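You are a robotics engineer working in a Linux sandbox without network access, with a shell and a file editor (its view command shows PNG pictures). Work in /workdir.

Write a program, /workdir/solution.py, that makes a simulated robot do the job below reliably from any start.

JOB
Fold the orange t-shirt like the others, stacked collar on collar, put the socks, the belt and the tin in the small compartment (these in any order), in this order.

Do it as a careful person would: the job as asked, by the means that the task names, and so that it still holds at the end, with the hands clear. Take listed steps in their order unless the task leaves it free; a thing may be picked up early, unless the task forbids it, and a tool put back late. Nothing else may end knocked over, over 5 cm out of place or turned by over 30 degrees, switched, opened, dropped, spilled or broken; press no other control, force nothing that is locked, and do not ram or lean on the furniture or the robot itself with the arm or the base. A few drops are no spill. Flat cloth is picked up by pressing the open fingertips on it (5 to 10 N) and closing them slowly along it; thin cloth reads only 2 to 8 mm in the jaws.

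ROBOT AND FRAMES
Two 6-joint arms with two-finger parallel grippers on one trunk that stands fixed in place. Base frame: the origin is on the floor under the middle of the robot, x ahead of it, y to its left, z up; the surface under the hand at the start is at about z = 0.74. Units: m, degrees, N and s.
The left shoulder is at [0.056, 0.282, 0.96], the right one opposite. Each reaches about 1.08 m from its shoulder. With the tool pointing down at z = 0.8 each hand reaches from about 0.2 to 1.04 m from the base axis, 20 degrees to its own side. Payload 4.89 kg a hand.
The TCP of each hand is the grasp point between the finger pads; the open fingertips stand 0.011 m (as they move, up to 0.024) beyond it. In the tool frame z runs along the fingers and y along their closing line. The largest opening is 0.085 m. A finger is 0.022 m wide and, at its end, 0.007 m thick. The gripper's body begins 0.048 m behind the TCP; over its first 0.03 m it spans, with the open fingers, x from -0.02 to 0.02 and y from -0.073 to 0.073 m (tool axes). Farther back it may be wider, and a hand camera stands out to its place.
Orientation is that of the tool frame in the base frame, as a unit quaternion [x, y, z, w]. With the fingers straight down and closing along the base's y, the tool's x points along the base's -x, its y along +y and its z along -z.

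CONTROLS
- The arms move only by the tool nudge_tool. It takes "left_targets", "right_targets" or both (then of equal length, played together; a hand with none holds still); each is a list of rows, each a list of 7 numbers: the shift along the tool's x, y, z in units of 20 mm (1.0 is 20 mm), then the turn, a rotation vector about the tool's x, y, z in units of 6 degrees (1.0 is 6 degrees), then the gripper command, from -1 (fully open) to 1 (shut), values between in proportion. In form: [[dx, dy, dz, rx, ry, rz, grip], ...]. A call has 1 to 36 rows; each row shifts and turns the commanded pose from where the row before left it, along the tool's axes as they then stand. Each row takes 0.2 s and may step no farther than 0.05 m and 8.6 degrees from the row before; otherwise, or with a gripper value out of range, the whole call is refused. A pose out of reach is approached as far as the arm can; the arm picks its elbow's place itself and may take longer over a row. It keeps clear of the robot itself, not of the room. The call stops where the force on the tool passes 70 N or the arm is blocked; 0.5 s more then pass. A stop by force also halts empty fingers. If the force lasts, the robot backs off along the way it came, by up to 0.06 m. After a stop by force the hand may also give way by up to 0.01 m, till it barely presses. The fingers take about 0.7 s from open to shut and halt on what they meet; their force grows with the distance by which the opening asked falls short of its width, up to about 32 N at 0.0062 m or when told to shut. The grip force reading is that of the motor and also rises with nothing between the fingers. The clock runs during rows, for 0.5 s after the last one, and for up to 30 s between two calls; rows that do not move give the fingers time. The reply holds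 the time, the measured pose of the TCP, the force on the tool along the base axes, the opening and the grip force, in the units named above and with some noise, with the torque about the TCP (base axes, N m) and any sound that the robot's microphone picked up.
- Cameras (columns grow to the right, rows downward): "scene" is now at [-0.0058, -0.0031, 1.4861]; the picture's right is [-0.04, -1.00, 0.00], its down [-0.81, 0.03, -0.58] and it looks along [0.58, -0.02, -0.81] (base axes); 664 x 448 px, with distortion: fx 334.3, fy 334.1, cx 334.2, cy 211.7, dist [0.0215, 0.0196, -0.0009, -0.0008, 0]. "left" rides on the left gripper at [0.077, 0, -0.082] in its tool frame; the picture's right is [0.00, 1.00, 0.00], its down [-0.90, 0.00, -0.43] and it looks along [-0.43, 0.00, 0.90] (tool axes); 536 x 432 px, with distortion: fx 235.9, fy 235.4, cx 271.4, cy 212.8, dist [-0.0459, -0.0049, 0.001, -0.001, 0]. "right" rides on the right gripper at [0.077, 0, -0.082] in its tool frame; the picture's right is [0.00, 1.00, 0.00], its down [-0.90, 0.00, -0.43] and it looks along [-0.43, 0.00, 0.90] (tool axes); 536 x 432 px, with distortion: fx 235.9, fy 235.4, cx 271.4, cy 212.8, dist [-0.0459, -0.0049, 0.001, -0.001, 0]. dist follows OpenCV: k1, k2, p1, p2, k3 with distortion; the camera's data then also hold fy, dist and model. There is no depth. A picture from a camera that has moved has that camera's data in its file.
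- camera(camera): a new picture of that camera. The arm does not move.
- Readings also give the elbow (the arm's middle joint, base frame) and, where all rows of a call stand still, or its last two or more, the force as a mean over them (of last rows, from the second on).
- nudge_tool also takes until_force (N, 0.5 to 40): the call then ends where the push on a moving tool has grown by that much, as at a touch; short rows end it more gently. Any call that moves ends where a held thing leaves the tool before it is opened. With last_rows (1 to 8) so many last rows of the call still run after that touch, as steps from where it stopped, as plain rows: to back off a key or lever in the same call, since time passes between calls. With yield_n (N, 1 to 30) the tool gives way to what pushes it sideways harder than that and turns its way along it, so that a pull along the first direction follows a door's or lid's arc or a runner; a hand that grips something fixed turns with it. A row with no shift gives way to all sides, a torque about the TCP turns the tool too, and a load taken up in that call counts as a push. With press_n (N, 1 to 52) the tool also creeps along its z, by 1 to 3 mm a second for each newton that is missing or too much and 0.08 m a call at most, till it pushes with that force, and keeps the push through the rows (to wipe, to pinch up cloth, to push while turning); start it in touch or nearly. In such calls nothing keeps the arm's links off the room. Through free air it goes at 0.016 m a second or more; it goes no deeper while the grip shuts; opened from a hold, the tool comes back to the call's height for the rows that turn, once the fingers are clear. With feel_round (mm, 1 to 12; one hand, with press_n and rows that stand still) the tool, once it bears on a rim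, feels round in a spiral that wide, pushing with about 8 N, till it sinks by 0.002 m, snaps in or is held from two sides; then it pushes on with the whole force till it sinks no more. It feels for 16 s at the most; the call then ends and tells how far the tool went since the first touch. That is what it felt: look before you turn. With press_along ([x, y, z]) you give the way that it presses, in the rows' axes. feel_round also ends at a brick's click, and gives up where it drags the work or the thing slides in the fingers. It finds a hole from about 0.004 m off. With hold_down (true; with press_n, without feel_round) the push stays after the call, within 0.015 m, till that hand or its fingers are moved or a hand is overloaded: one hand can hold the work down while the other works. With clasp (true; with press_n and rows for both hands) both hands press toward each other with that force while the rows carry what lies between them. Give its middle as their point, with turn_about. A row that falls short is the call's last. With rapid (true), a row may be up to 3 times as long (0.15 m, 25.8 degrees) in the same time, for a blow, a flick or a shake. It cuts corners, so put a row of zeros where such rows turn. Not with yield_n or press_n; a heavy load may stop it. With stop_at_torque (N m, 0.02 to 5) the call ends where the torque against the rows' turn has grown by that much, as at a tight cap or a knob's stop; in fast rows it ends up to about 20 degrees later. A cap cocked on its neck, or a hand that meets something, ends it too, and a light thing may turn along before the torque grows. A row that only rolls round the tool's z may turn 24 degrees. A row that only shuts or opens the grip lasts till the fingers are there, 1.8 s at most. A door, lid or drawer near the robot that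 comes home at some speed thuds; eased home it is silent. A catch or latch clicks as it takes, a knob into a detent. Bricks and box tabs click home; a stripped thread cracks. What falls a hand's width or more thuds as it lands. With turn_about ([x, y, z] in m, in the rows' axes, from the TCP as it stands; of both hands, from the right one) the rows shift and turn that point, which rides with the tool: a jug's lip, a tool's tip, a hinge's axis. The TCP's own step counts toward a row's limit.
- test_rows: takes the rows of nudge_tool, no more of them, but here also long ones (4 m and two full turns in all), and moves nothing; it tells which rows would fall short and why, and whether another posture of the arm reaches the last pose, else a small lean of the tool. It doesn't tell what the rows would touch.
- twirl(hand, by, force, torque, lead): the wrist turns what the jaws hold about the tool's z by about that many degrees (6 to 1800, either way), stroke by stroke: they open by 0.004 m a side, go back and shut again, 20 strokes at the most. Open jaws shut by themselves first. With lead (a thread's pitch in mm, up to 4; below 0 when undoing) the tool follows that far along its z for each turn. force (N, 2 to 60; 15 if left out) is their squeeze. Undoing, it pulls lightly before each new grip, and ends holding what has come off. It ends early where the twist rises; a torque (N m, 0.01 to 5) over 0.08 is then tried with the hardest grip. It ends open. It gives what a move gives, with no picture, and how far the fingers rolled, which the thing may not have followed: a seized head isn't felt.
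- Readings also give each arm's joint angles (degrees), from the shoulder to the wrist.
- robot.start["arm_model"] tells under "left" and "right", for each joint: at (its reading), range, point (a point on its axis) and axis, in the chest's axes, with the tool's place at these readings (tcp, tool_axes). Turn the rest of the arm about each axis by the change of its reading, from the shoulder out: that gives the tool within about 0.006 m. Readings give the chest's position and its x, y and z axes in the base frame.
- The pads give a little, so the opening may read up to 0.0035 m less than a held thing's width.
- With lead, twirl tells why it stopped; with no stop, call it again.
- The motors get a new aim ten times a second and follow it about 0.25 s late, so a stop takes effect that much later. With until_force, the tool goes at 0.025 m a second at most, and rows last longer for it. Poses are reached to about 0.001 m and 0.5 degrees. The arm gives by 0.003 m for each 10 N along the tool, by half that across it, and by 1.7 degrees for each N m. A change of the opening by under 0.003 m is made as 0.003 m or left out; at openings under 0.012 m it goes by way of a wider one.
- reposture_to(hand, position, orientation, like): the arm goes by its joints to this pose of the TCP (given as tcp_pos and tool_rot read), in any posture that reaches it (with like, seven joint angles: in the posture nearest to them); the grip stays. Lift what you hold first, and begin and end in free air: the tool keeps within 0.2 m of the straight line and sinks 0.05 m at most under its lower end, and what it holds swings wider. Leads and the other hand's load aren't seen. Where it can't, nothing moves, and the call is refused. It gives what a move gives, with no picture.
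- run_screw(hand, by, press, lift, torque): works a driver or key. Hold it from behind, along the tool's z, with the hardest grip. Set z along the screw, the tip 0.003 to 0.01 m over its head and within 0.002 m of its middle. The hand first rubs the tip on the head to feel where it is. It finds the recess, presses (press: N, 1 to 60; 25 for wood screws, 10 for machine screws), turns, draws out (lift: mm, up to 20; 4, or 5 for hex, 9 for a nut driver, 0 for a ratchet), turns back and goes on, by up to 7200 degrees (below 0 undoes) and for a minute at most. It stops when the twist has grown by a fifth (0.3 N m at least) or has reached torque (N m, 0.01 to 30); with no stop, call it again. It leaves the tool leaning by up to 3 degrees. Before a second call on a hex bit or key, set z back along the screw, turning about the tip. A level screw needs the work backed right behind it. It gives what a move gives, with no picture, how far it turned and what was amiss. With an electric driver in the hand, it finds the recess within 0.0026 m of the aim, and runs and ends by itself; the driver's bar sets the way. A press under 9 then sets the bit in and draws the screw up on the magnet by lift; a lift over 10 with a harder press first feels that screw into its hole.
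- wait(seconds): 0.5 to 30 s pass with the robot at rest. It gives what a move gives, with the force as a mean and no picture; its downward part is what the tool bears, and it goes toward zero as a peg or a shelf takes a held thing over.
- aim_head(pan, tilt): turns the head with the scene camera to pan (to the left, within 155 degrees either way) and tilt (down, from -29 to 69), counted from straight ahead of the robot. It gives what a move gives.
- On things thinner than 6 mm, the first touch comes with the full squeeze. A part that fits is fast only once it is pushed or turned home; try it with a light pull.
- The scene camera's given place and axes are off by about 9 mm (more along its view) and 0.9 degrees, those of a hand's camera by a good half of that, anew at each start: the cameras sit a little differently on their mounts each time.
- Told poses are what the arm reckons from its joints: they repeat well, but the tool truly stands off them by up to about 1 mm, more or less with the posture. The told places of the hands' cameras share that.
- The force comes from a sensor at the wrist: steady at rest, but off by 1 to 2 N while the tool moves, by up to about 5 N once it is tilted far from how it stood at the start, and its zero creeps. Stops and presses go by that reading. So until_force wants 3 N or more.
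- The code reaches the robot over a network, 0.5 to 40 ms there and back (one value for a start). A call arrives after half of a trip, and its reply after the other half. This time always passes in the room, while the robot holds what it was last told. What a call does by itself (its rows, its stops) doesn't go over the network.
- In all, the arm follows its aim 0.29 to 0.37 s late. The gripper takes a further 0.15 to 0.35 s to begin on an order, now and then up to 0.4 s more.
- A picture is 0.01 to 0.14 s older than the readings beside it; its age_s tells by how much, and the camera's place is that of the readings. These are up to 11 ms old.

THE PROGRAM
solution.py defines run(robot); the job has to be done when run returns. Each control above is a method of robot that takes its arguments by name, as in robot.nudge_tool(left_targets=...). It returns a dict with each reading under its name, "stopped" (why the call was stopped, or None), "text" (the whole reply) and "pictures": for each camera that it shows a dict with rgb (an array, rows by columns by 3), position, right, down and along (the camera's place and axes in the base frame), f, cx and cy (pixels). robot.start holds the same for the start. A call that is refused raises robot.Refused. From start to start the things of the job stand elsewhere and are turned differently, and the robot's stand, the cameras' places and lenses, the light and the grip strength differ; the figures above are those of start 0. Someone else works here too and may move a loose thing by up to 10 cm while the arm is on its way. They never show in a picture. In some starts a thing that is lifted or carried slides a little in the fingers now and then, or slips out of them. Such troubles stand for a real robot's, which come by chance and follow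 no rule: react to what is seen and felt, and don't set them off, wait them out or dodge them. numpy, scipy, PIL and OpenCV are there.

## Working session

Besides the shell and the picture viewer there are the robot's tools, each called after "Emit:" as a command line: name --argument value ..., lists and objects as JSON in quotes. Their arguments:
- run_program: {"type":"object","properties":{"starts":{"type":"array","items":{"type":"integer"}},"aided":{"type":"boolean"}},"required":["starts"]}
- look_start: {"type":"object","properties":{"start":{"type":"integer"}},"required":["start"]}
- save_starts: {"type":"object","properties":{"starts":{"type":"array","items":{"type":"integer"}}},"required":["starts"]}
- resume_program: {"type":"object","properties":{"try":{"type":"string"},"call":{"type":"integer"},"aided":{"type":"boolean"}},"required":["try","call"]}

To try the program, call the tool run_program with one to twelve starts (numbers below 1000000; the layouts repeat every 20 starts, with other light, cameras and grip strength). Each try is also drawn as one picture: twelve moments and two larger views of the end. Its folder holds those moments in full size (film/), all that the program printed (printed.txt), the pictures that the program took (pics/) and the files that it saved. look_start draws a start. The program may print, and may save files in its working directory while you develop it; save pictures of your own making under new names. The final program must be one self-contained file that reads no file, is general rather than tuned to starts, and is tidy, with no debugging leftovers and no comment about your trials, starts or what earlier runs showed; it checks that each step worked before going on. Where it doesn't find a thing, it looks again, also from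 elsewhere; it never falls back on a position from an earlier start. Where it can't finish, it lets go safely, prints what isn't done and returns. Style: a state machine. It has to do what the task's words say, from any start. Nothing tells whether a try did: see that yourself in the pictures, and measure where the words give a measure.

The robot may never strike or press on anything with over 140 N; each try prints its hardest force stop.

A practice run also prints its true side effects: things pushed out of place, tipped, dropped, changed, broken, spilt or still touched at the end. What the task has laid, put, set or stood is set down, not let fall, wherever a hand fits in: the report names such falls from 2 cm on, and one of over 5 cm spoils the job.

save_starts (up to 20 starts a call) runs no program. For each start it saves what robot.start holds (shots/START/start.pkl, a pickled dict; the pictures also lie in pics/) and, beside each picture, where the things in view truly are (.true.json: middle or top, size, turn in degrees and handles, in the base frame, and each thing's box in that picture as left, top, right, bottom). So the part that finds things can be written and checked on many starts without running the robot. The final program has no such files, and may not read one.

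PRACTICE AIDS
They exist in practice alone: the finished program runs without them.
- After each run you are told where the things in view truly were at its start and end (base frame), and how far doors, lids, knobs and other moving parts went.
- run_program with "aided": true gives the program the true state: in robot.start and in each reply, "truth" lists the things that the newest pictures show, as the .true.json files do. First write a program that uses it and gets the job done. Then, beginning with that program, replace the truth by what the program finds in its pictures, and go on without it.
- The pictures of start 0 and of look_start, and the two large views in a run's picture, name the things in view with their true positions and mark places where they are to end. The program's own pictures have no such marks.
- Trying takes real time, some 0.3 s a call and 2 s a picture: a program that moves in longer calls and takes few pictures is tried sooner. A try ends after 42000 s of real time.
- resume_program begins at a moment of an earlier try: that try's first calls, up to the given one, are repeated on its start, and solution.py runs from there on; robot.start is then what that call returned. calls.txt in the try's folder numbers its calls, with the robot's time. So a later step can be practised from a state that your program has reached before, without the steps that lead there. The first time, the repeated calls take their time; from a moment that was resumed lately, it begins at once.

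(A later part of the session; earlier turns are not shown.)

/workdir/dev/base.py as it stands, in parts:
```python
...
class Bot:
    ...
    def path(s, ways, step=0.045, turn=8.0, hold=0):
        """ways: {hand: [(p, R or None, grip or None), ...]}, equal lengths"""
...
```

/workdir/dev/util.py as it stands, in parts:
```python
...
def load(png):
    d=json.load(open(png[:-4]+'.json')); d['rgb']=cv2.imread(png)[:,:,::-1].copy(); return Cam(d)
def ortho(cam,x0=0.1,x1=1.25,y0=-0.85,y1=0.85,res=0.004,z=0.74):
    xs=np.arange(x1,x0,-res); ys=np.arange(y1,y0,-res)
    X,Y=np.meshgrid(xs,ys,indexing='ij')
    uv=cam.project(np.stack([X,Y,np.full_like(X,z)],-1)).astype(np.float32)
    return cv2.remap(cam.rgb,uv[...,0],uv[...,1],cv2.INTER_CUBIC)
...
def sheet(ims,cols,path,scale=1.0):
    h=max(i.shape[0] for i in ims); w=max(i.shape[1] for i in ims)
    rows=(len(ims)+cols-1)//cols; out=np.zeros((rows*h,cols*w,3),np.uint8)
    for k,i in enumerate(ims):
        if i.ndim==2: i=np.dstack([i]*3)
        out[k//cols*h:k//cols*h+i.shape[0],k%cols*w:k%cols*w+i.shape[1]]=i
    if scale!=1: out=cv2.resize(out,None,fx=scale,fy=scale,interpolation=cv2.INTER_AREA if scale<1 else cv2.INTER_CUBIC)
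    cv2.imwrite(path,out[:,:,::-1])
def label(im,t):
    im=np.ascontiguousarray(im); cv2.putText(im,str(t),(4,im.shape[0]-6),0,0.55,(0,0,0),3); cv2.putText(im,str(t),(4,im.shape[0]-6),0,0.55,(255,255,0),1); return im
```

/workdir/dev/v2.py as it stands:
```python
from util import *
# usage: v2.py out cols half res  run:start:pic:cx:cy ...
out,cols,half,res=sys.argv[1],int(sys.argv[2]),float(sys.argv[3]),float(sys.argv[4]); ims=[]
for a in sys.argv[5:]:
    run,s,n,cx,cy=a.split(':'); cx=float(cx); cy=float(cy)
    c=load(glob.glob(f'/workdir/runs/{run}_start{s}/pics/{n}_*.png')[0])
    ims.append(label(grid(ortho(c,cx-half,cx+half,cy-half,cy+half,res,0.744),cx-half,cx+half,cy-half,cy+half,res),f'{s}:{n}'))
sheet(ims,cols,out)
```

View /tmp/a.png

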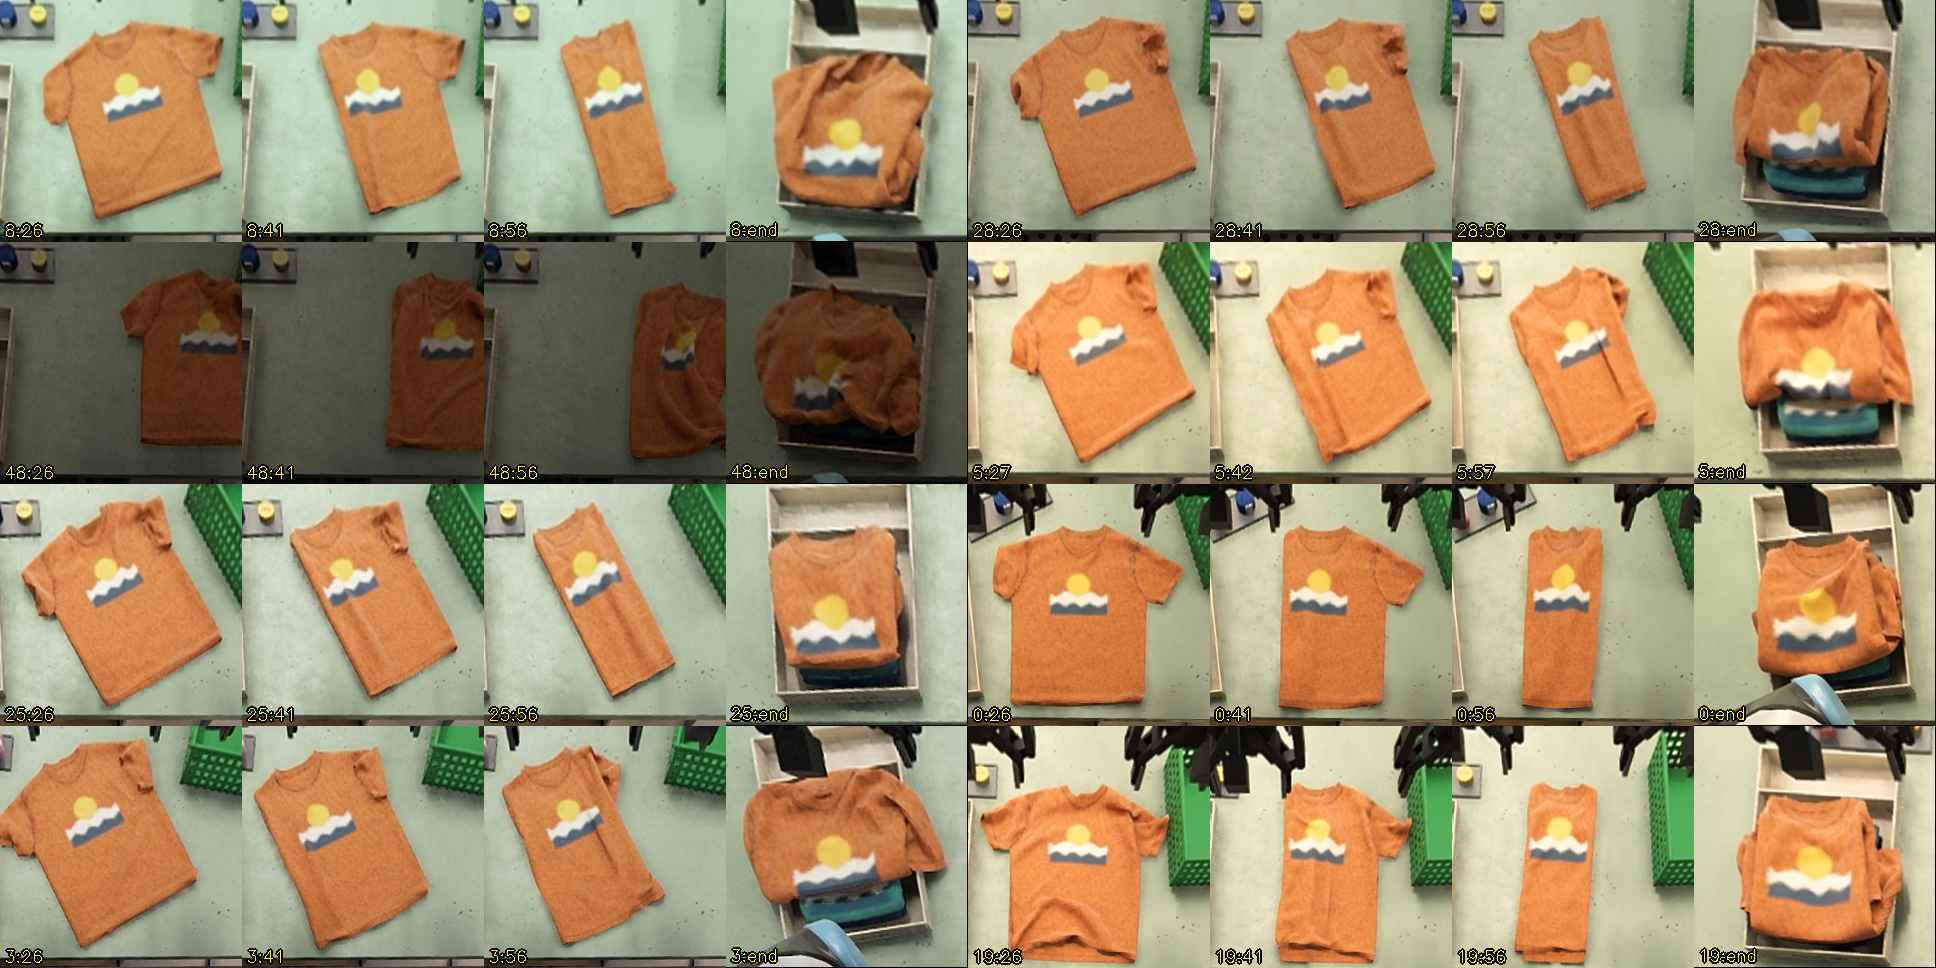

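```bash
cd /workdir/dev; cut -c1-330 ../runs/007_start25/log.txt | sed -n 12,80p; python3 - <<'E'
from util import *
d='/workdir/runs/007_start25/pics/'
fs=sorted(glob.glob(d+'*.png'))
print([os.path.basename(f)[:-4] for f in fs])
ims=[label(cv2.resize(load(f).rgb,(536,400)),os.path.basename(f)[:-4]) for f in fs if int(os.path.basename(f)[:3])>=54]
sheet(ims,4,'/tmp/a.png',0.85)
E
```

```text
TRUTH laid1 {'centre': [0.584, -0.061, 0.747], 'corners': [[0.393, -0.213, 0.748], [0.695, -0.287, 0.743], [0.686, 0.111, 0.757], [0.381, 0.082, 0.752]], 'top_z': 0.777, 'own_corners': [[0.383, 0.082, 0.742], [0.398, -0.206, 0.742], [0.667, -0.287, 0.749], [0.611, 0.117, 0.747]], 'lies_open': 0.71, 'neck': [0.591, -0.062, 0.742]
phi2 92.98146121998218 hem 0.28839036044916616
[ 12 t=17.6 real=609] over n=6 slack 0.148 clear 0.130 off=0.001 stop=None | l [0.393 0.067 0.83 ] [-87.  -0.  -0.] F[0.  0.  0.6] w=35.8 | r [ 0.406 -0.191  0.83 ] [93. -0. -0.] F[ 0.   0.  -0.6] w=36.5
[ 13 t=18.9 real=622] near n=3 slack 0.123 clear 0.130 off=0.001 stop=None | l [0.394 0.069 0.747] [-87.  -0.   0.] F[-0.2 -0.2  0.9] w=35.8 | r [ 0.407 -0.191  0.747] [93. -0.  0.] F[-0.5  0.2  0.2] w=36.5
[ 14 t=22.4 real=744] pinch n=4 slack 0.122 clear 0.130 off=0.002 stop=None | l [0.394 0.068 0.742] [-87.   0.   0.] F[1.2 0.6 5.3] w=3.2 | r [ 0.408 -0.192  0.742] [93.  0.  0.] F[0.5 1.2 5.7] w=3.5
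lay2 0.0159845 30 [ 0.63 -0.12]
[ 15 t=27.0 real=930] lift2 n=19 slack 0.009 clear 0.131 off=0.004 stop=None | l [0.768 0.122 1.188] [-60.  22.  12.] F[-0.1 -0.3 -1.2] w=3.2 | r [ 0.909 -0.119  1.186] [120.  24.  12.] F[-1.1  0.9 -0.5] w=3.5
TRUTH hang2 {'centre': [0.861, 0.005, 0.988], 'corners': [[0.922, -0.145, 1.188], [1.008, -0.089, 0.872], [0.783, 0.17, 0.857], [0.754, 0.139, 1.196]], 'top_z': 1.203, 'own_corners': [[0.758, 0.135, 1.189], [0.915, -0.133, 1.186], [0.997, -0.081, 0.879], [0.764, 0.128, 0.85]], 'lies_open': 0.18, 'neck': [0.88, 0.003, 0.791]}
[ 17 t=30.9 real=1091] lay2 n=16 slack 0.025 clear 0.109 off=0.002 stop=None | l [ 0.395 -0.092  0.749] [-60.   9.   5.] F[ 1.1 -0.6 -0.3] w=3.2 | r [ 0.537 -0.336  0.749] [120.   9.   5.] F[-0.3  1.6  0. ] w=3.5
[ 18 t=33.2 real=1161] release n=5 slack 0.122 clear 0.109 off=0.002 stop=None | l [ 0.383 -0.099  0.834] [-60.   9.   5.] F[-0.5  0.4 -0.7] w=30.1 | r [ 0.523 -0.343  0.834] [120.   9.   5.] F[ 0.4 -0.2 -0.1] w=29.4
[ 19 t=35.5 real=1169] view n=8 slack 0.175 clear 0.107 off=0.002 stop=None | l [0.551 0.009 1.04 ] [-0. -0.  0.] F[0.3 0.  0.3] w=85.1 | r [ 0.55  -0.249  1.041] [ 0.  0. -0.] F[0.4 0.2 0. ] w=85.1
TRUTH laid2 {'centre': [0.639, -0.121, 0.745], 'corners': [[0.522, -0.361, 0.742], [0.855, -0.215, 0.755], [0.669, 0.111, 0.758], [0.37, -0.089, 0.742]], 'top_z': 0.777, 'own_corners': [[0.37, -0.089, 0.742], [0.527, -0.362, 0.75], [0.814, -0.183, 0.766], [0.657, 0.074, 0.741]], 'lies_open': 0.89, 'neck': [0.791, -0.054, 0.741]}
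shape [[-0.392, 0.157], [-0.374, -0.157], [-0.037, -0.126], [-0.063, 0.174]]
[ 23 t=37.0 real=1178] over n=4 slack 0.120 clear 0.112 off=0.001 stop=None | l [0.73  0.014 0.83 ] [27. -0. -0.] F[ 0.7 -0.1  0.7] w=35.8 | r [ 0.414 -0.146  0.83 ] [27. -0. -0.] F[ 0.5  0.6 -0.1] w=35.8
[ 24 t=38.3 real=1196] near n=3 slack 0.125 clear 0.177 off=0.001 stop=None | l [0.73  0.014 0.746] [27.  0. -0.] F[0.3 0.  0.8] w=35.8 | r [ 0.415 -0.146  0.746] [27. -0. -0.] F[ 0.3 -0.2  0.3] w=35.5
[ 25 t=41.6 real=1322] pinch n=4 slack 0.131 clear 0.177 off=0.002 stop=None | l [0.73  0.012 0.742] [27.  0.  0.] F[0.8 0.1 5.4] w=3.8 | r [ 0.414 -0.146  0.743] [27. -0.  1.] F[-0.1 -0.7  5.8] w=3.2
[ 26 t=44.3 real=1407] ridge n=10 slack 0.010 clear 0.179 off=0.003 stop=None | l [ 0.8   -0.119  0.908] [27.  4. -8.] F[-0.3  0.1 -0.4] w=3.8 | r [ 0.48  -0.282  0.91 ] [27. -0. -0.] F[ 0.1  0.4 -0.4] w=3.2
TRUTH ridge {'centre': [0.678, -0.199, 0.819], 'corners': [[0.516, -0.36, 0.748], [0.849, -0.216, 0.754], [0.859, -0.09, 0.789], [0.458, -0.281, 0.905]], 'top_z': 0.925, 'own_corners': [[0.461, -0.286, 0.859], [0.516, -0.36, 0.748], [0.81, -0.181, 0.766], [0.761, -0.13, 0.771]], 'lies_open': 0.32, 'neck': [0.844, -0.096, 0.84]}
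[ 30 t=46.7 real=1488] under n=8 slack 0.038 clear 0.178 off=0.001 stop=None | l [0.729 0.023 0.752] [ 27.  16. -31.] F[-0.1 -0.9  0.4] w=3.8 | r [ 0.409 -0.139  0.752] [ 27.  16. -31.] F[ 1.4 -0.4  0.5] w=3.2
[ 31 t=49.5 real=1536] release n=6 slack 0.209 clear 0.176 off=0.001 stop=None | l [0.714 0.05  0.838] [ 27.   8. -15.] F[ 0.3  0.1 -0.1] w=28.2 | r [ 0.396 -0.112  0.836] [ 27.   8. -16.] F[ 0.6 -0.1  0.4] w=28.2
[ 32 t=51.3 real=1543] view n=5 slack 0.163 clear 0.107 off=0.001 stop=None | l [ 0.551 -0.014  1.041] [-0.  0. -0.] F[0.1 0.2 0.1] w=85.1 | r [ 0.55  -0.275  1.039] [-0. -0.  0.] F[-0.4  0.1  0.7] w=85.1
TRUTH side1 {'centre': [0.644, -0.132, 0.746], 'corners': [[0.508, -0.348, 0.748], [0.844, -0.206, 0.755], [0.764, 0.049, 0.753], [0.388, -0.137, 0.751]], 'top_z': 0.777, 'own_corners': [[0.416, -0.193, 0.744], [0.508, -0.348, 0.748], [0.804, -0.172, 0.766], [0.752, -0.11, 0.741]], 'lies_open': 0.7, 'neck': [0.804, -0.017, 0.742
[ 36 t=53.2 real=1553] over n=6 slack 0.004 clear 0.107 off=0.003 stop=None | l [ 0.821 -0.106  0.827] [27. 10.  6.] F[-0.7  0.4  0.3] w=36.5 | r [ 0.489 -0.278  0.831] [27.  0. -0.] F[ 0.6 -0.2  0.2] w=35.5
[ 37 t=54.5 real=1565] near n=3 slack 0.008 clear 0.158 off=0.001 stop=None | l [ 0.823 -0.106  0.746] [28. 11.  6.] F[-0.4  0.4  0.4] w=36.5 | r [ 0.489 -0.278  0.746] [27. -0. -0.] F[ 0.  -0.3  0.7] w=35.8
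[ 38 t=60.8 real=1776] pinch n=4 slack 0.012 clear 0.158 off=0.003 stop=None | l [ 0.824 -0.106  0.744] [27. 11.  5.] F[0.5 0.7 6.5] w=3.8 | r [ 0.488 -0.278  0.743] [27.  0. -0.] F[-0.2  0.6  6.3] w=4.5
[ 39 t=63.5 real=1851] ridge n=10 slack 0.024 clear 0.152 off=0.001 stop=None | l [0.755 0.029 0.909] [27. 10.  6.] F[-0.1  0.5 -0.4] w=3.8 | r [ 0.418 -0.145  0.911] [27. -0.  0.] F[ 0.3  0.1 -0.4] w=4.5
TRUTH ridge {'centre': [0.604, -0.058, 0.814], 'corners': [[0.417, -0.195, 0.742], [0.76, -0.067, 0.749], [0.778, 0.06, 0.778], [0.384, -0.137, 0.759]], 'top_z': 0.923, 'own_corners': [[0.417, -0.195, 0.742], [0.41, -0.165, 0.855], [0.706, -0.025, 0.777], [0.72, -0.078, 0.765]], 'lies_open': 0.28, 'neck': [0.773, 0.041, 0.83]}
[ 43 t=66.0 real=1932] under n=9 slack 0.009 clear 0.154 off=0.001 stop=None | l [ 0.821 -0.098  0.751] [27. 16. 15.] F[-1.1  1.3 -0.2] w=3.8 | r [ 0.483 -0.271  0.751] [ 28. -16.  31.] F[ 0.   0.1 -0.2] w=4.5
[ 44 t=68.5 real=1981] release n=6 slack 0.009 clear 0.157 off=0.001 stop=None | l [ 0.835 -0.124  0.836] [27. 20.  8.] F[-0.4  0.6 -0.3] w=28.2 | r [ 0.498 -0.297  0.837] [27. -8. 16.] F[-0.1 -0.2 -0.3] w=28.5
[ 45 t=70.5 real=1987] view n=6 slack 0.047 clear 0.107 off=0.001 stop=None | l [0.549 0.021 1.04 ] [0. 0. 0.] F[-0.5 -0.2  0. ] w=85.1 | r [ 0.55  -0.237  1.04 ] [ 0. -0. -0.] F[ 0.1  0.2 -0.5] w=85.1
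TRUTH side-1 {'centre': [0.633, -0.112, 0.749], 'corners': [[0.472, -0.291, 0.744], [0.838, -0.094, 0.759], [0.764, 0.048, 0.756], [0.388, -0.138, 0.749]], 'top_z': 0.769, 'own_corners': [[0.418, -0.195, 0.741], [0.45, -0.237, 0.742], [0.713, -0.039, 0.753], [0.726, -0.089, 0.755]], 'lies_open': 0.51, 'neck': [0.805, -0.018, 0.7
strip [[-0.421, -0.09], [-0.005, -0.083], [-0.006, 0.077], [-0.426, 0.084]]
[ 49 t=72.9 real=1996] over n=8 slack 0.190 clear 0.018 off=0.002 stop=None | l [ 0.583 -0.05   0.83 ] [-63.  -0.  -0.] F[ 0.4 -0.2  0.3] w=40.3 | r [ 0.652 -0.181  0.83 ] [117.   0.   0.] F[ 0.1  0.2 -0.3] w=40.3
[ 50 t=74.2 real=2008] near n=3 slack 0.202 clear 0.018 off=0.000 stop=None | l [ 0.583 -0.049  0.749] [-63.   0.  -0.] F[ 0.1 -0.1  0.6] w=40.3 | r [ 0.649 -0.181  0.749] [117.  -0.  -0.] F[0.2 0.2 0.6] w=40.3
[ 51 t=80.5 real=2266] pinch n=4 slack 0.202 clear 0.018 off=0.001 stop=None | l [ 0.584 -0.049  0.744] [-63.   0.  -0.] F[0.7 0.4 6.4] w=6.1 | r [ 0.65  -0.181  0.744] [117.   0.   0.] F[ 0.5 -1.1  5.1] w=6.1
[ 52 t=85.2 real=2408] carry n=20 slack 0.009 clear 0.016 off=0.004 stop=None | l [0.651 0.356 1.024] [-87.  -0.  -0.] F[ 0.3 -0.2  0. ] w=5.1 | r [0.655 0.209 1.024] [93.  5.  3.] F[ 0.2  0.1 -0.3] w=3.8
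TRUTH carry {'centre': [0.653, 0.282, 0.929], 'corners': [[0.688, 0.191, 0.875], [0.698, 0.385, 0.85], [0.616, 0.361, 0.821], [0.59, 0.213, 0.842]], 'top_z': 1.04, 'own_corners': [[0.643, 0.329, 0.817], [0.641, 0.233, 0.828], [0.667, 0.284, 0.883], [0.643, 0.272, 0.867]], 'lies_open': 0.12, 'neck': [0.683, 0.296, 0.82]}
[ 56 t=88.5 real=2520] put n=13 slack 0.013 clear 0.018 off=0.001 stop=None | l [0.424 0.344 0.803] [-87.  15.   1.] F[-0.2  0.3  0.5] w=5.1 | r [0.432 0.196 0.803] [93. 15.  1.] F[ 0.9  0.2 -0.1] w=3.8
TRUTH put {'centre': [0.517, 0.275, 0.8], 'corners': [[0.431, 0.179, 0.806], [0.614, 0.185, 0.812], [0.596, 0.392, 0.791], [0.422, 0.356, 0.798]], 'top_z': 0.829, 'own_corners': [[0.613, 0.334, 0.792], [0.605, 0.219, 0.791], [0.576, 0.278, 0.8], [0.569, 0.27, 0.792]], 'lies_open': 0.29, 'neck': [0.626, 0.292, 0.787]}
[ 58 t=90.6 real=2568] release n=5 slack 0.017 clear 0.019 off=0.001 stop=None | l [0.408 0.343 0.888] [-87.  15.   1.] F[-0.4  0.1 -0.3] w=30.1 | r [0.417 0.195 0.887] [93. 15.  1.] F[ 0.1  0.  -0.4] w=30.1
[ 59 t=92.7 real=2573] view n=7 slack 0.084 clear 0.030 off=0.001 stop=None | l [0.463 0.336 1.039] [ 0. -0. -0.] F[0.  0.3 0.2] w=85.1 | r [0.462 0.115 1.04 ] [-0. -0.  0.] F[ 0.3  0.7 -0.1] w=85.1
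TRUTH end {'centre': [0.517, 0.275, 0.8], 'corners': [[0.425, 0.179, 0.803], [0.616, 0.186, 0.809], [0.597, 0.392, 0.789], [0.416, 0.355, 0.805]], 'top_z': 0.828, 'own_corners': [[0.614, 0.334, 0.792], [0.606, 0.219, 0.791], [0.577, 0.278, 0.799], [0.57, 0.27, 0.792]], 'lies_open': 0.29, 'neck': [0.627, 0.293, 0.787]}
['000_left', '000_right', '000_scene', '006_scene', '011_left', '012_right', '013_scene', '019_scene', '024_left', '025_right', '026_scene', '032_scene', '033_left', '034_right', '039_left', '040_right', '041_scene', '047_scene', '048_left', '049_right', '054_left', '055_right', '056_scene', '062_scene', '063_left', '064_right', '066_scene', '069_left', '070_right', '071_scene']
```

View /tmp/a.png

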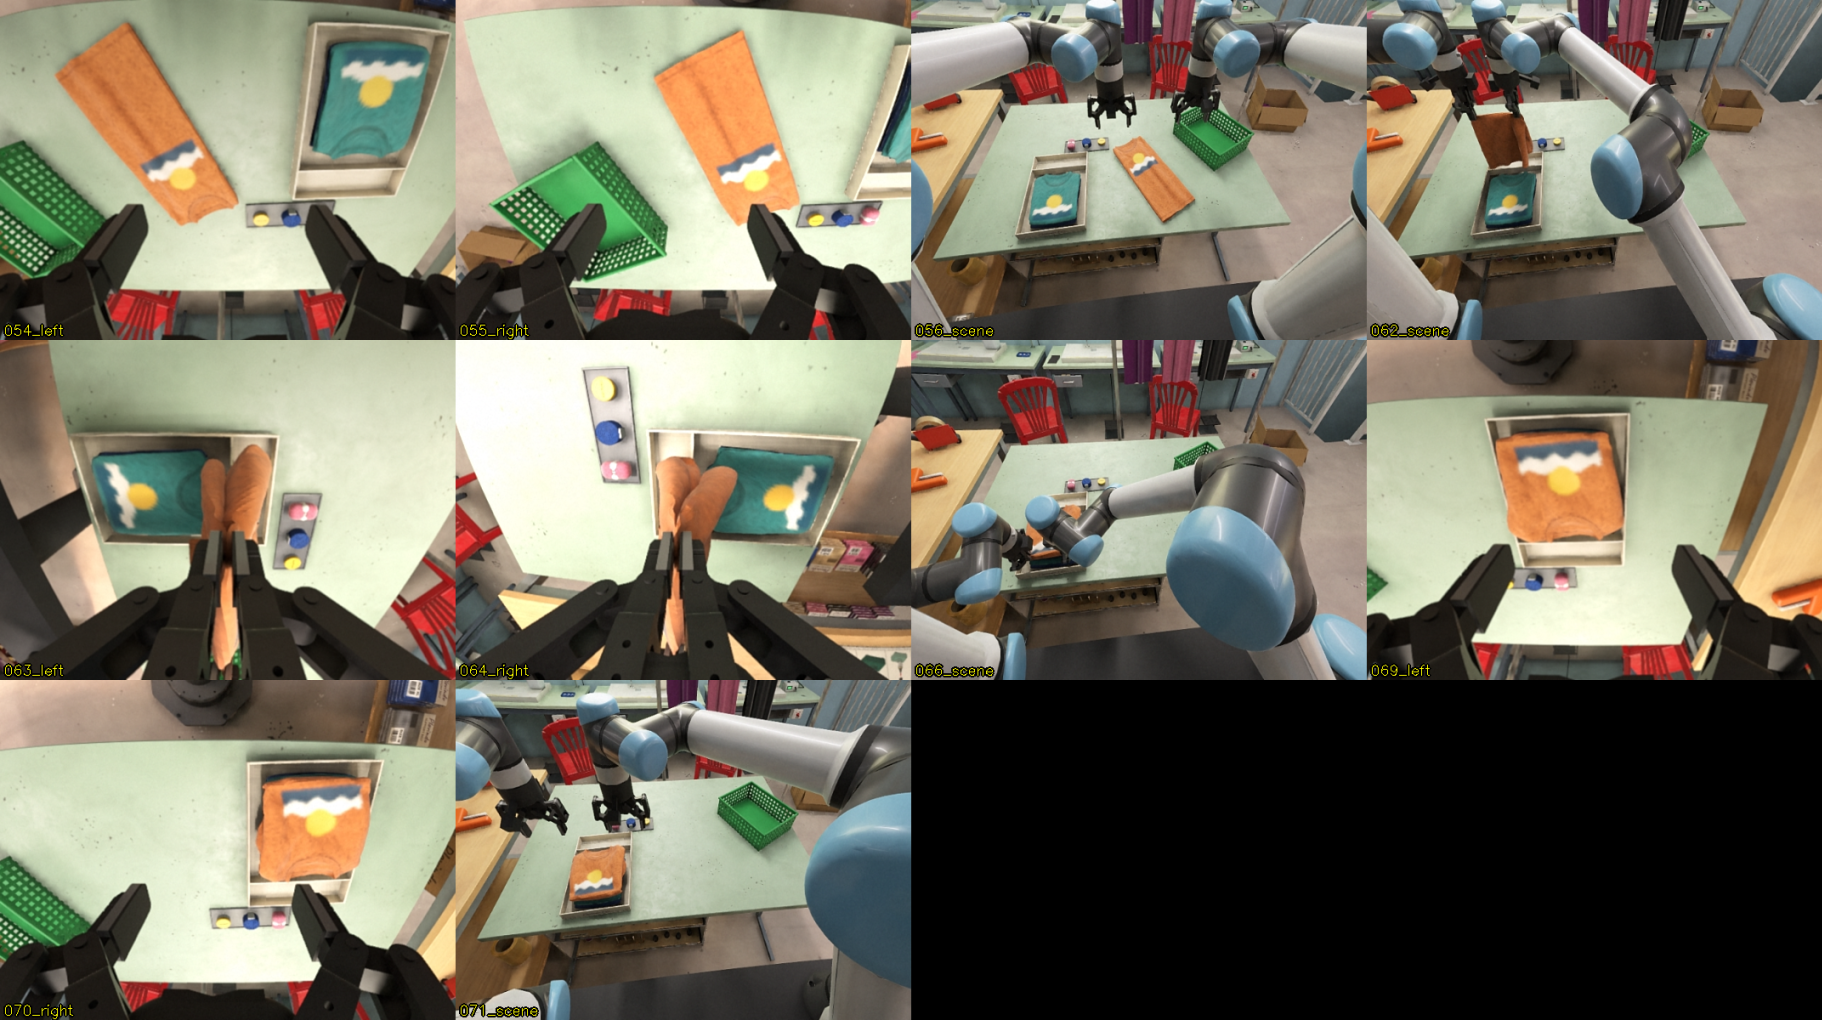

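```bash
cd /workdir/dev; python3 - <<'E'
from util import *
ims=[]
for s in (14,34,19,17,11,48):
    d=f'/workdir/runs/007_start{s}/pics/'
    fs=sorted(glob.glob(d+'*_scene.png'))[1:6]
    c=json.load(open(f'/workdir/shots/{s%20}/pics/000_scene.true.json'))['things'][0]['centre']
    row=[]
    for k,f in enumerate(fs):
        cam=load(f)
        if k in (1,3): im=ortho(cam,c[0]-0.27,c[0]+0.37,c[1]-0.33,c[1]+0.33,0.0026)
        else: im=cv2.resize(cam.rgb[:330,130:540],(254*1+50,246))
        if s==48: im=np.clip(im*2.5,0,255).astype(np.uint8)
        row.append(label(im,f'{s}:{os.path.basename(f)[:3]}'))
    ims+=(row+[row[0]*0]*5)[:5]
sheet(ims,5,'/tmp/a.png')
E
for s in 14 34 19 17; do grep -E "^(lay|phi|shape)|pinch|lift2|lay2 n" ../runs/007_start$s/log.txt | cut -c1-250 | head -9; echo; done
```

```text
[  3 t=5.7 real=288] pinch n=8 slack 0.253 clear 0.054 off=0.004 stop=None | l [0.431 0.015 0.743] [27.  0. -1.] F[1.1 0.2 8.1] w=4.8 | r [ 0.527 -0.143  0.746] [36.  0.  0.] F[-0.6 -0.5  7.9] w=4.8
lay1 0.035984498 85 [0.46 0.03]
phi2 0.0 hem 0.31200000000000006
[ 14 t=22.2 real=747] pinch n=8 slack 0.065 clear 0.088 off=0.003 stop=None | l [ 0.649 -0.098  0.743] [-180.   -0.    0.] F[-1.4  0.9  6.4] w=1.5 | r [ 0.365 -0.099  0.743] [ 1.  0. -0.] F[0.5 1.1 7.7] w=2.1
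lay2 0.0179845 30 [ 0.53 -0.05]
[ 15 t=27.1 real=927] lift2 n=21 slack 0.052 clear 0.085 off=0.005 stop=None | l [0.665 0.194 1.186] [-60.  22.  12.] F[-0.7  0.7 -1.2] w=1.5 | r [ 0.807 -0.053  1.189] [120.  22.  12.] F[-0.5 -1.4 -0.5] w=1.5
[ 17 t=31.2 real=1059] lay2 n=16 slack 0.063 clear 0.124 off=0.002 stop=None | l [ 0.297 -0.023  0.749] [-60.   9.   5.] F[-0.3  0.2 -0.2] w=1.2 | r [ 0.436 -0.266  0.75 ] [120.   9.   5.] F[-0.4 -0.6  0.3] w=1.5
shape [[-0.343, 0.145], [-0.35, -0.145], [-0.007, -0.127], [-0.016, 0.223]]

[  3 t=6.5 real=309] pinch n=4 slack 0.253 clear 0.054 off=0.002 stop=None | l [0.43  0.015 0.742] [26.  0. -1.] F[ 0.1 -0.5  7.7] w=2.5 | r [ 0.527 -0.143  0.745] [36.  0.  0.] F[-0.5  1.1  5.4] w=4.0
lay1 0.035984498 85 [0.46 0.03]
phi2 0.5509039792185746 hem 0.3120144227435649
[ 14 t=23.3 real=777] pinch n=4 slack 0.067 clear 0.090 off=0.002 stop=None | l [ 0.65  -0.098  0.742] [-180.    0.    0.] F[-0.7 -0.2  6.3] w=0.7 | r [ 0.367 -0.1    0.742] [ 0.  0. -0.] F[0.7 1.3 6.1] w=1.4
lay2 0.0179845 30 [ 0.53 -0.05]
[ 15 t=28.2 real=960] lift2 n=21 slack 0.052 clear 0.085 off=0.003 stop=None | l [0.666 0.193 1.188] [-60.  22.  13.] F[-1.4 -1.9 -3. ] w=0.4 | r [ 0.808 -0.051  1.188] [120.  22.  13.] F[-1.1  1.7 -0.1] w=1.4
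[ 17 t=32.0 real=1086] lay2 n=16 slack 0.063 clear 0.124 off=0.003 stop=None | l [ 0.294 -0.025  0.752] [-60.   9.   5.] F[-0.6 -0.8 -0.5] w=0.4 | r [ 0.435 -0.267  0.751] [120.   9.   5.] F[-0.5  1.   0.4] w=1.4
shape [[-0.343, 0.142], [-0.359, -0.142], [-0.008, -0.113], [-0.036, 0.13]]

[  3 t=5.4 real=247] pinch n=8 slack 0.253 clear 0.054 off=0.002 stop=None | l [0.431 0.015 0.743] [26.  1. -0.] F[0.7 0.  7.5] w=3.2 | r [ 0.527 -0.143  0.745] [36. -0.  0.] F[-0.6  1.3  5.5] w=4.0
lay1 0.03 85 [ 0.45 -0.01]
phi2 1.6576145951097487 hem 0.31113019782721185
[ 14 t=22.6 real=714] pinch n=8 slack 0.079 clear 0.091 off=0.002 stop=None | l [ 0.64  -0.136  0.742] [-178.    0.    0.] F[-0.3  1.7  6.3] w=2.0 | r [ 0.357 -0.144  0.743] [2. 0. 0.] F[0.3 0.8 5.5] w=2.5
lay2 0.015 0 [ 0.47 -0.03]
[ 15 t=27.2 real=857] lift2 n=19 slack 0.080 clear 0.092 off=0.005 stop=None | l [0.713 0.112 1.186] [-90.  25.  -0.] F[ 0.1 -0.5  0.1] w=2.0 | r [ 0.709 -0.168  1.189] [90. 25. -0.] F[-0.2 -0.1 -1.6] w=2.5
[ 17 t=31.1 real=976] lay2 n=16 slack 0.009 clear 0.150 off=0.003 stop=None | l [0.28  0.108 0.75 ] [-90.  10.   0.] F[ 0.1 -0.1  0.3] w=2.0 | r [ 0.278 -0.171  0.752] [90.  7.  1.] F[0.5 0.2 0.5] w=2.5
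shape [[-0.385, 0.145], [-0.379, -0.145], [-0.037, -0.188], [-0.065, 0.228]]
[ 25 t=40.6 real=1134] pinch n=8 slack 0.211 clear 0.143 off=0.002 stop=None | l [0.638 0.016 0.742] [-2. -0. -0.] F[0.4 0.5 5.2] w=3.2 | r [0.294 0.031 0.742] [-2.  0.  0.] F[0.8 0.7 5.1] w=4.0

[  3 t=9.3 real=536] pinch n=4 slack 0.294 clear 0.055 off=0.002 stop=None | l [0.481 0.016 0.743] [27. -0. -0.] F[ 1.1 -0.2  4.8] w=3.3 | r [ 0.576 -0.143  0.745] [36. -0.  0.] F[-1.1  0.3  5.8] w=6.8
lay1 0.035 95 [ 0.52 -0.01]
phi2 8.648602041446651 hem 0.31255399533520606
[ 14 t=26.4 real=1111] pinch n=4 slack 0.061 clear 0.098 off=0.002 stop=None | l [ 0.722 -0.118  0.743] [-171.    0.   -0.] F[ 0.7 -0.2  5.8] w=1.5 | r [ 0.441 -0.16   0.743] [9. 0. 0.] F[0.3 1.9 7.8] w=2.0
lay2 0.0069999998 -5 [ 0.53 -0.01]
[ 15 t=30.1 real=1230] lift2 n=17 slack 0.058 clear 0.098 off=0.027 stop=stopped in row 15 (left hand): the held thing left the tool; the commanded pose is now the measured one | l [0.782 0.098 1.172] [-100.   23.   -2.] F[ 0.5 -0.3 -1.1] w=0.0 | r [
```

View /tmp/a.png

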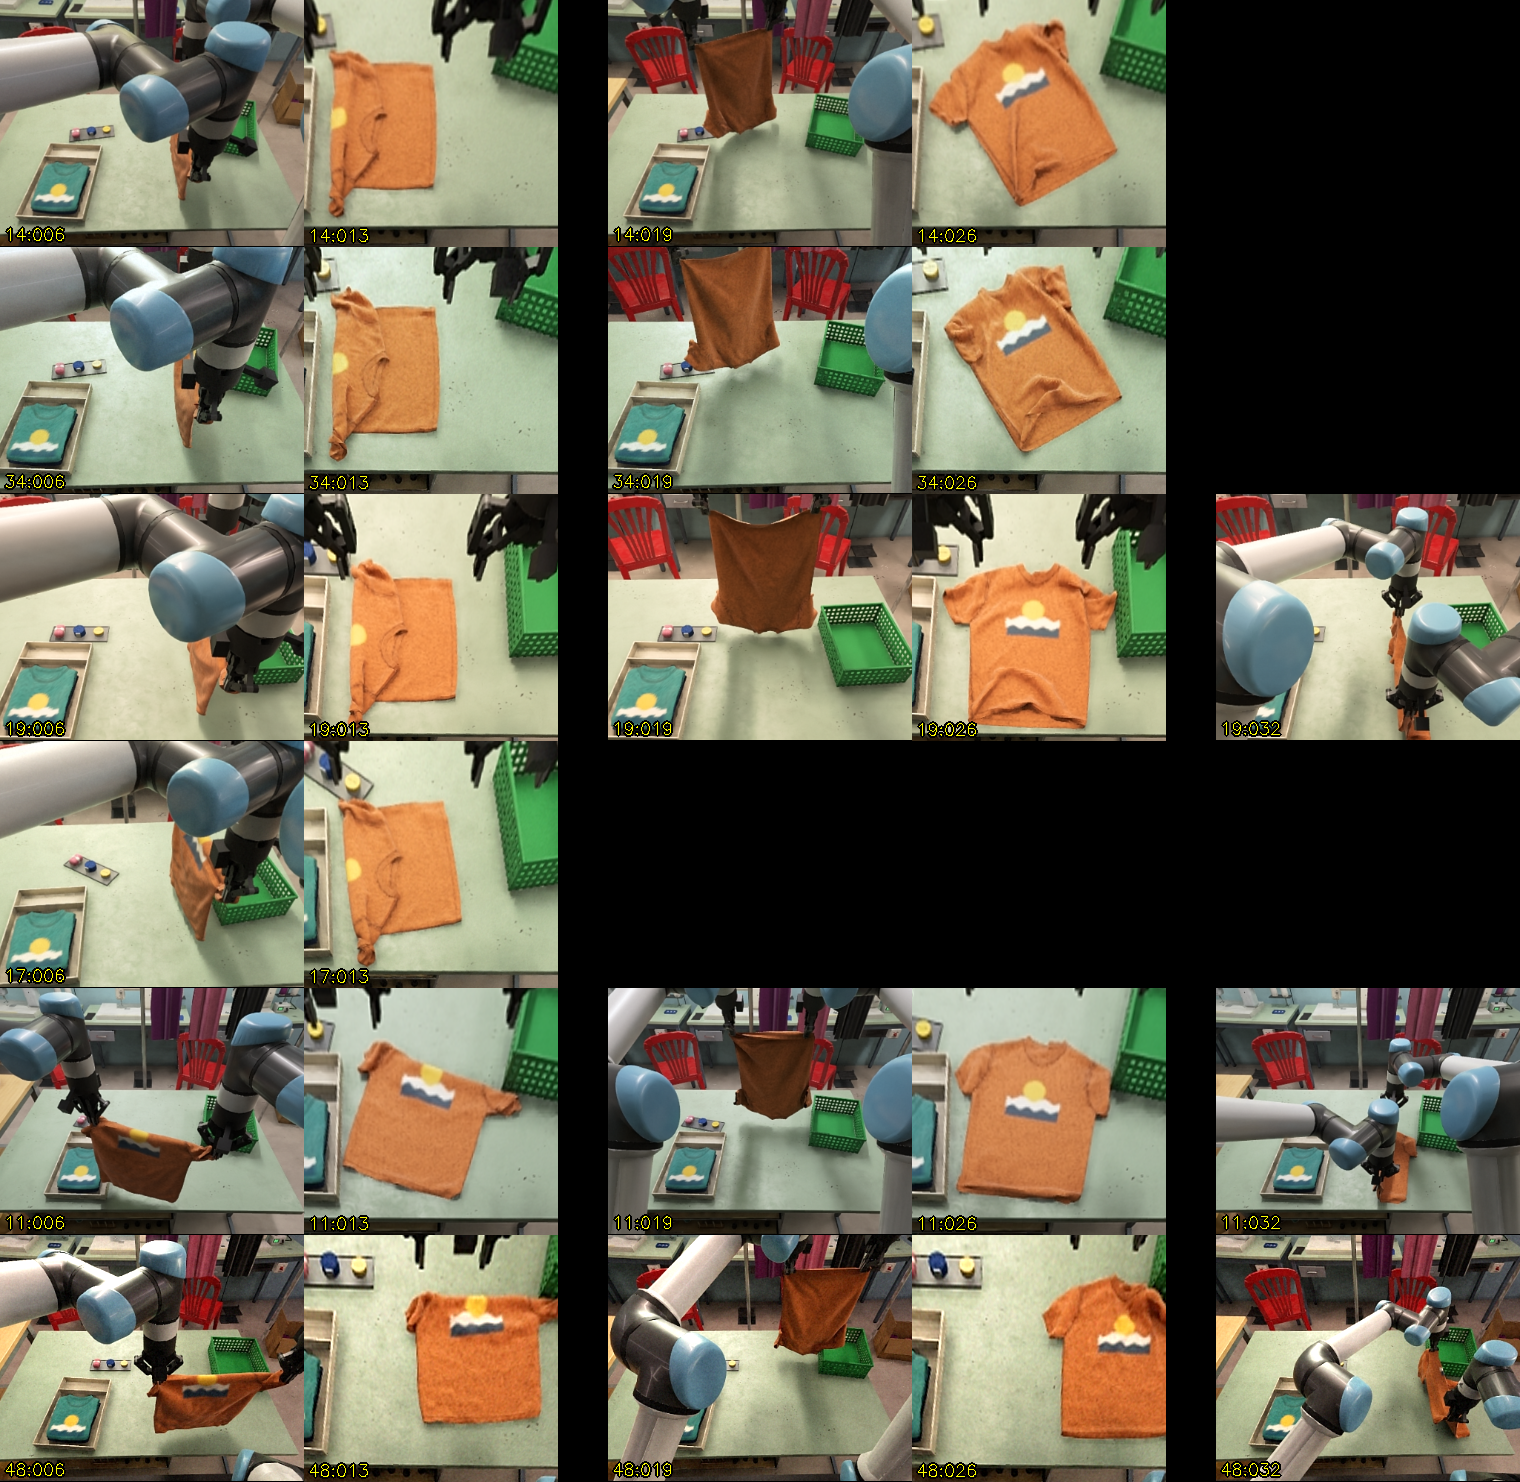

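```bash
cd /workdir/dev; grep "TRUTH laid1" ../runs/007_start{14,19,25,8,0}/log.txt | cut -c1-420; python3 v2.py /tmp/a.png 3 0.24 0.0008 007:14:011:0.49:0.0 007:14:012:0.49:0.0 007:19:012:0.49:-0.03 007:25:011:0.55:-0.06 007:8:011:0.47:-0.07 007:0:012:0.4:-0.02; for s in 8 28 48 5 25 11 0 3; do grep -E "pinch" ../runs/007_start$s/log.txt | sed -E 's/.*t=([0-9.]+).*w=([0-9.]+).*w=([0-9.]+)/\2,\3/' | tr '\n' ' '; echo " <- $s"; done
```

```text
../runs/007_start14/log.txt:TRUTH laid1 {'centre': [0.503, 0.083, 0.748], 'corners': [[0.35, -0.089, 0.748], [0.662, -0.089, 0.746], [0.699, 0.167, 0.749], [0.285, 0.18, 0.746]], 'top_z': 0.775, 'own_corners': [[0.662, -0.089, 0.746], [0.35, -0.089, 0.748], [0.282, 0.16, 0.745], [0.671, 0.137, 0.754]], 'lies_open': 0.6, 'neck': [0.484, 0.052, 0.746]}
../runs/007_start19/log.txt:TRUTH laid1 {'centre': [0.49, 0.044, 0.747], 'corners': [[0.342, -0.134, 0.748], [0.653, -0.125, 0.748], [0.693, 0.134, 0.747], [0.27, 0.141, 0.747]], 'top_z': 0.773, 'own_corners': [[0.653, -0.125, 0.748], [0.342, -0.134, 0.748], [0.269, 0.121, 0.742], [0.671, 0.089, 0.757]], 'lies_open': 0.62, 'neck': [0.465, 0.012, 0.746]}
../runs/007_start25/log.txt:TRUTH laid1 {'centre': [0.584, -0.061, 0.747], 'corners': [[0.393, -0.213, 0.748], [0.695, -0.287, 0.743], [0.686, 0.111, 0.757], [0.381, 0.082, 0.752]], 'top_z': 0.777, 'own_corners': [[0.383, 0.082, 0.742], [0.398, -0.206, 0.742], [0.667, -0.287, 0.749], [0.611, 0.117, 0.747]], 'lies_open': 0.71, 'neck': [0.591, -0.062, 0.742]}
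../runs/007_start8/log.txt:TRUTH laid1 {'centre': [0.511, -0.033, 0.747], 'corners': [[0.346, -0.214, 0.744], [0.638, -0.245, 0.748], [0.597, 0.15, 0.755], [0.284, 0.073, 0.75]], 'top_z': 0.776, 'own_corners': [[0.289, 0.068, 0.742], [0.352, -0.205, 0.741], [0.628, -0.239, 0.752], [0.561, 0.142, 0.75]], 'lies_open': 0.71, 'neck': [0.52, -0.028, 0.742]}
../runs/007_start0/log.txt:TRUTH laid1 {'centre': [0.445, 0.014, 0.747], 'corners': [[0.259, -0.144, 0.743], [0.544, -0.205, 0.759], [0.536, 0.192, 0.756], [0.241, 0.154, 0.742]], 'top_z': 0.775, 'own_corners': [[0.241, 0.154, 0.742], [0.268, -0.149, 0.748], [0.533, -0.204, 0.752], [0.472, 0.188, 0.745]], 'lies_open': 0.69, 'neck': [0.448, 0.014, 0.743]}
5.0,3.3 2.6,5.6 5.0,5.3 4.3,4.3 2.0,3.6  <- 8
3.7,4.0 3.1,4.3 3.7,3.7 3.7,3.7 4.3,6.5  <- 28
5.0,3.3 3.3,5.9 4.0,4.3 0.0,2.6 3.3,3.6  <- 48
6.7,3.2 4.0,3.6 3.2,3.6 4.0,4.3 6.0,3.6  <- 5
3.5,3.2 3.2,3.5 3.8,3.2 3.8,4.5 6.1,6.1  <- 25
5.6,4.0 3.6,5.3 4.3,6.3 6.9,5.9  <- 11
5.3,6.4 3.7,6.4 5.3,6.4 4.4,6.0 5.3,3.9  <- 0
4.8,3.2 3.6,4.8 2.4,3.6 3.6,4.0 6.0,6.0  <- 3
```

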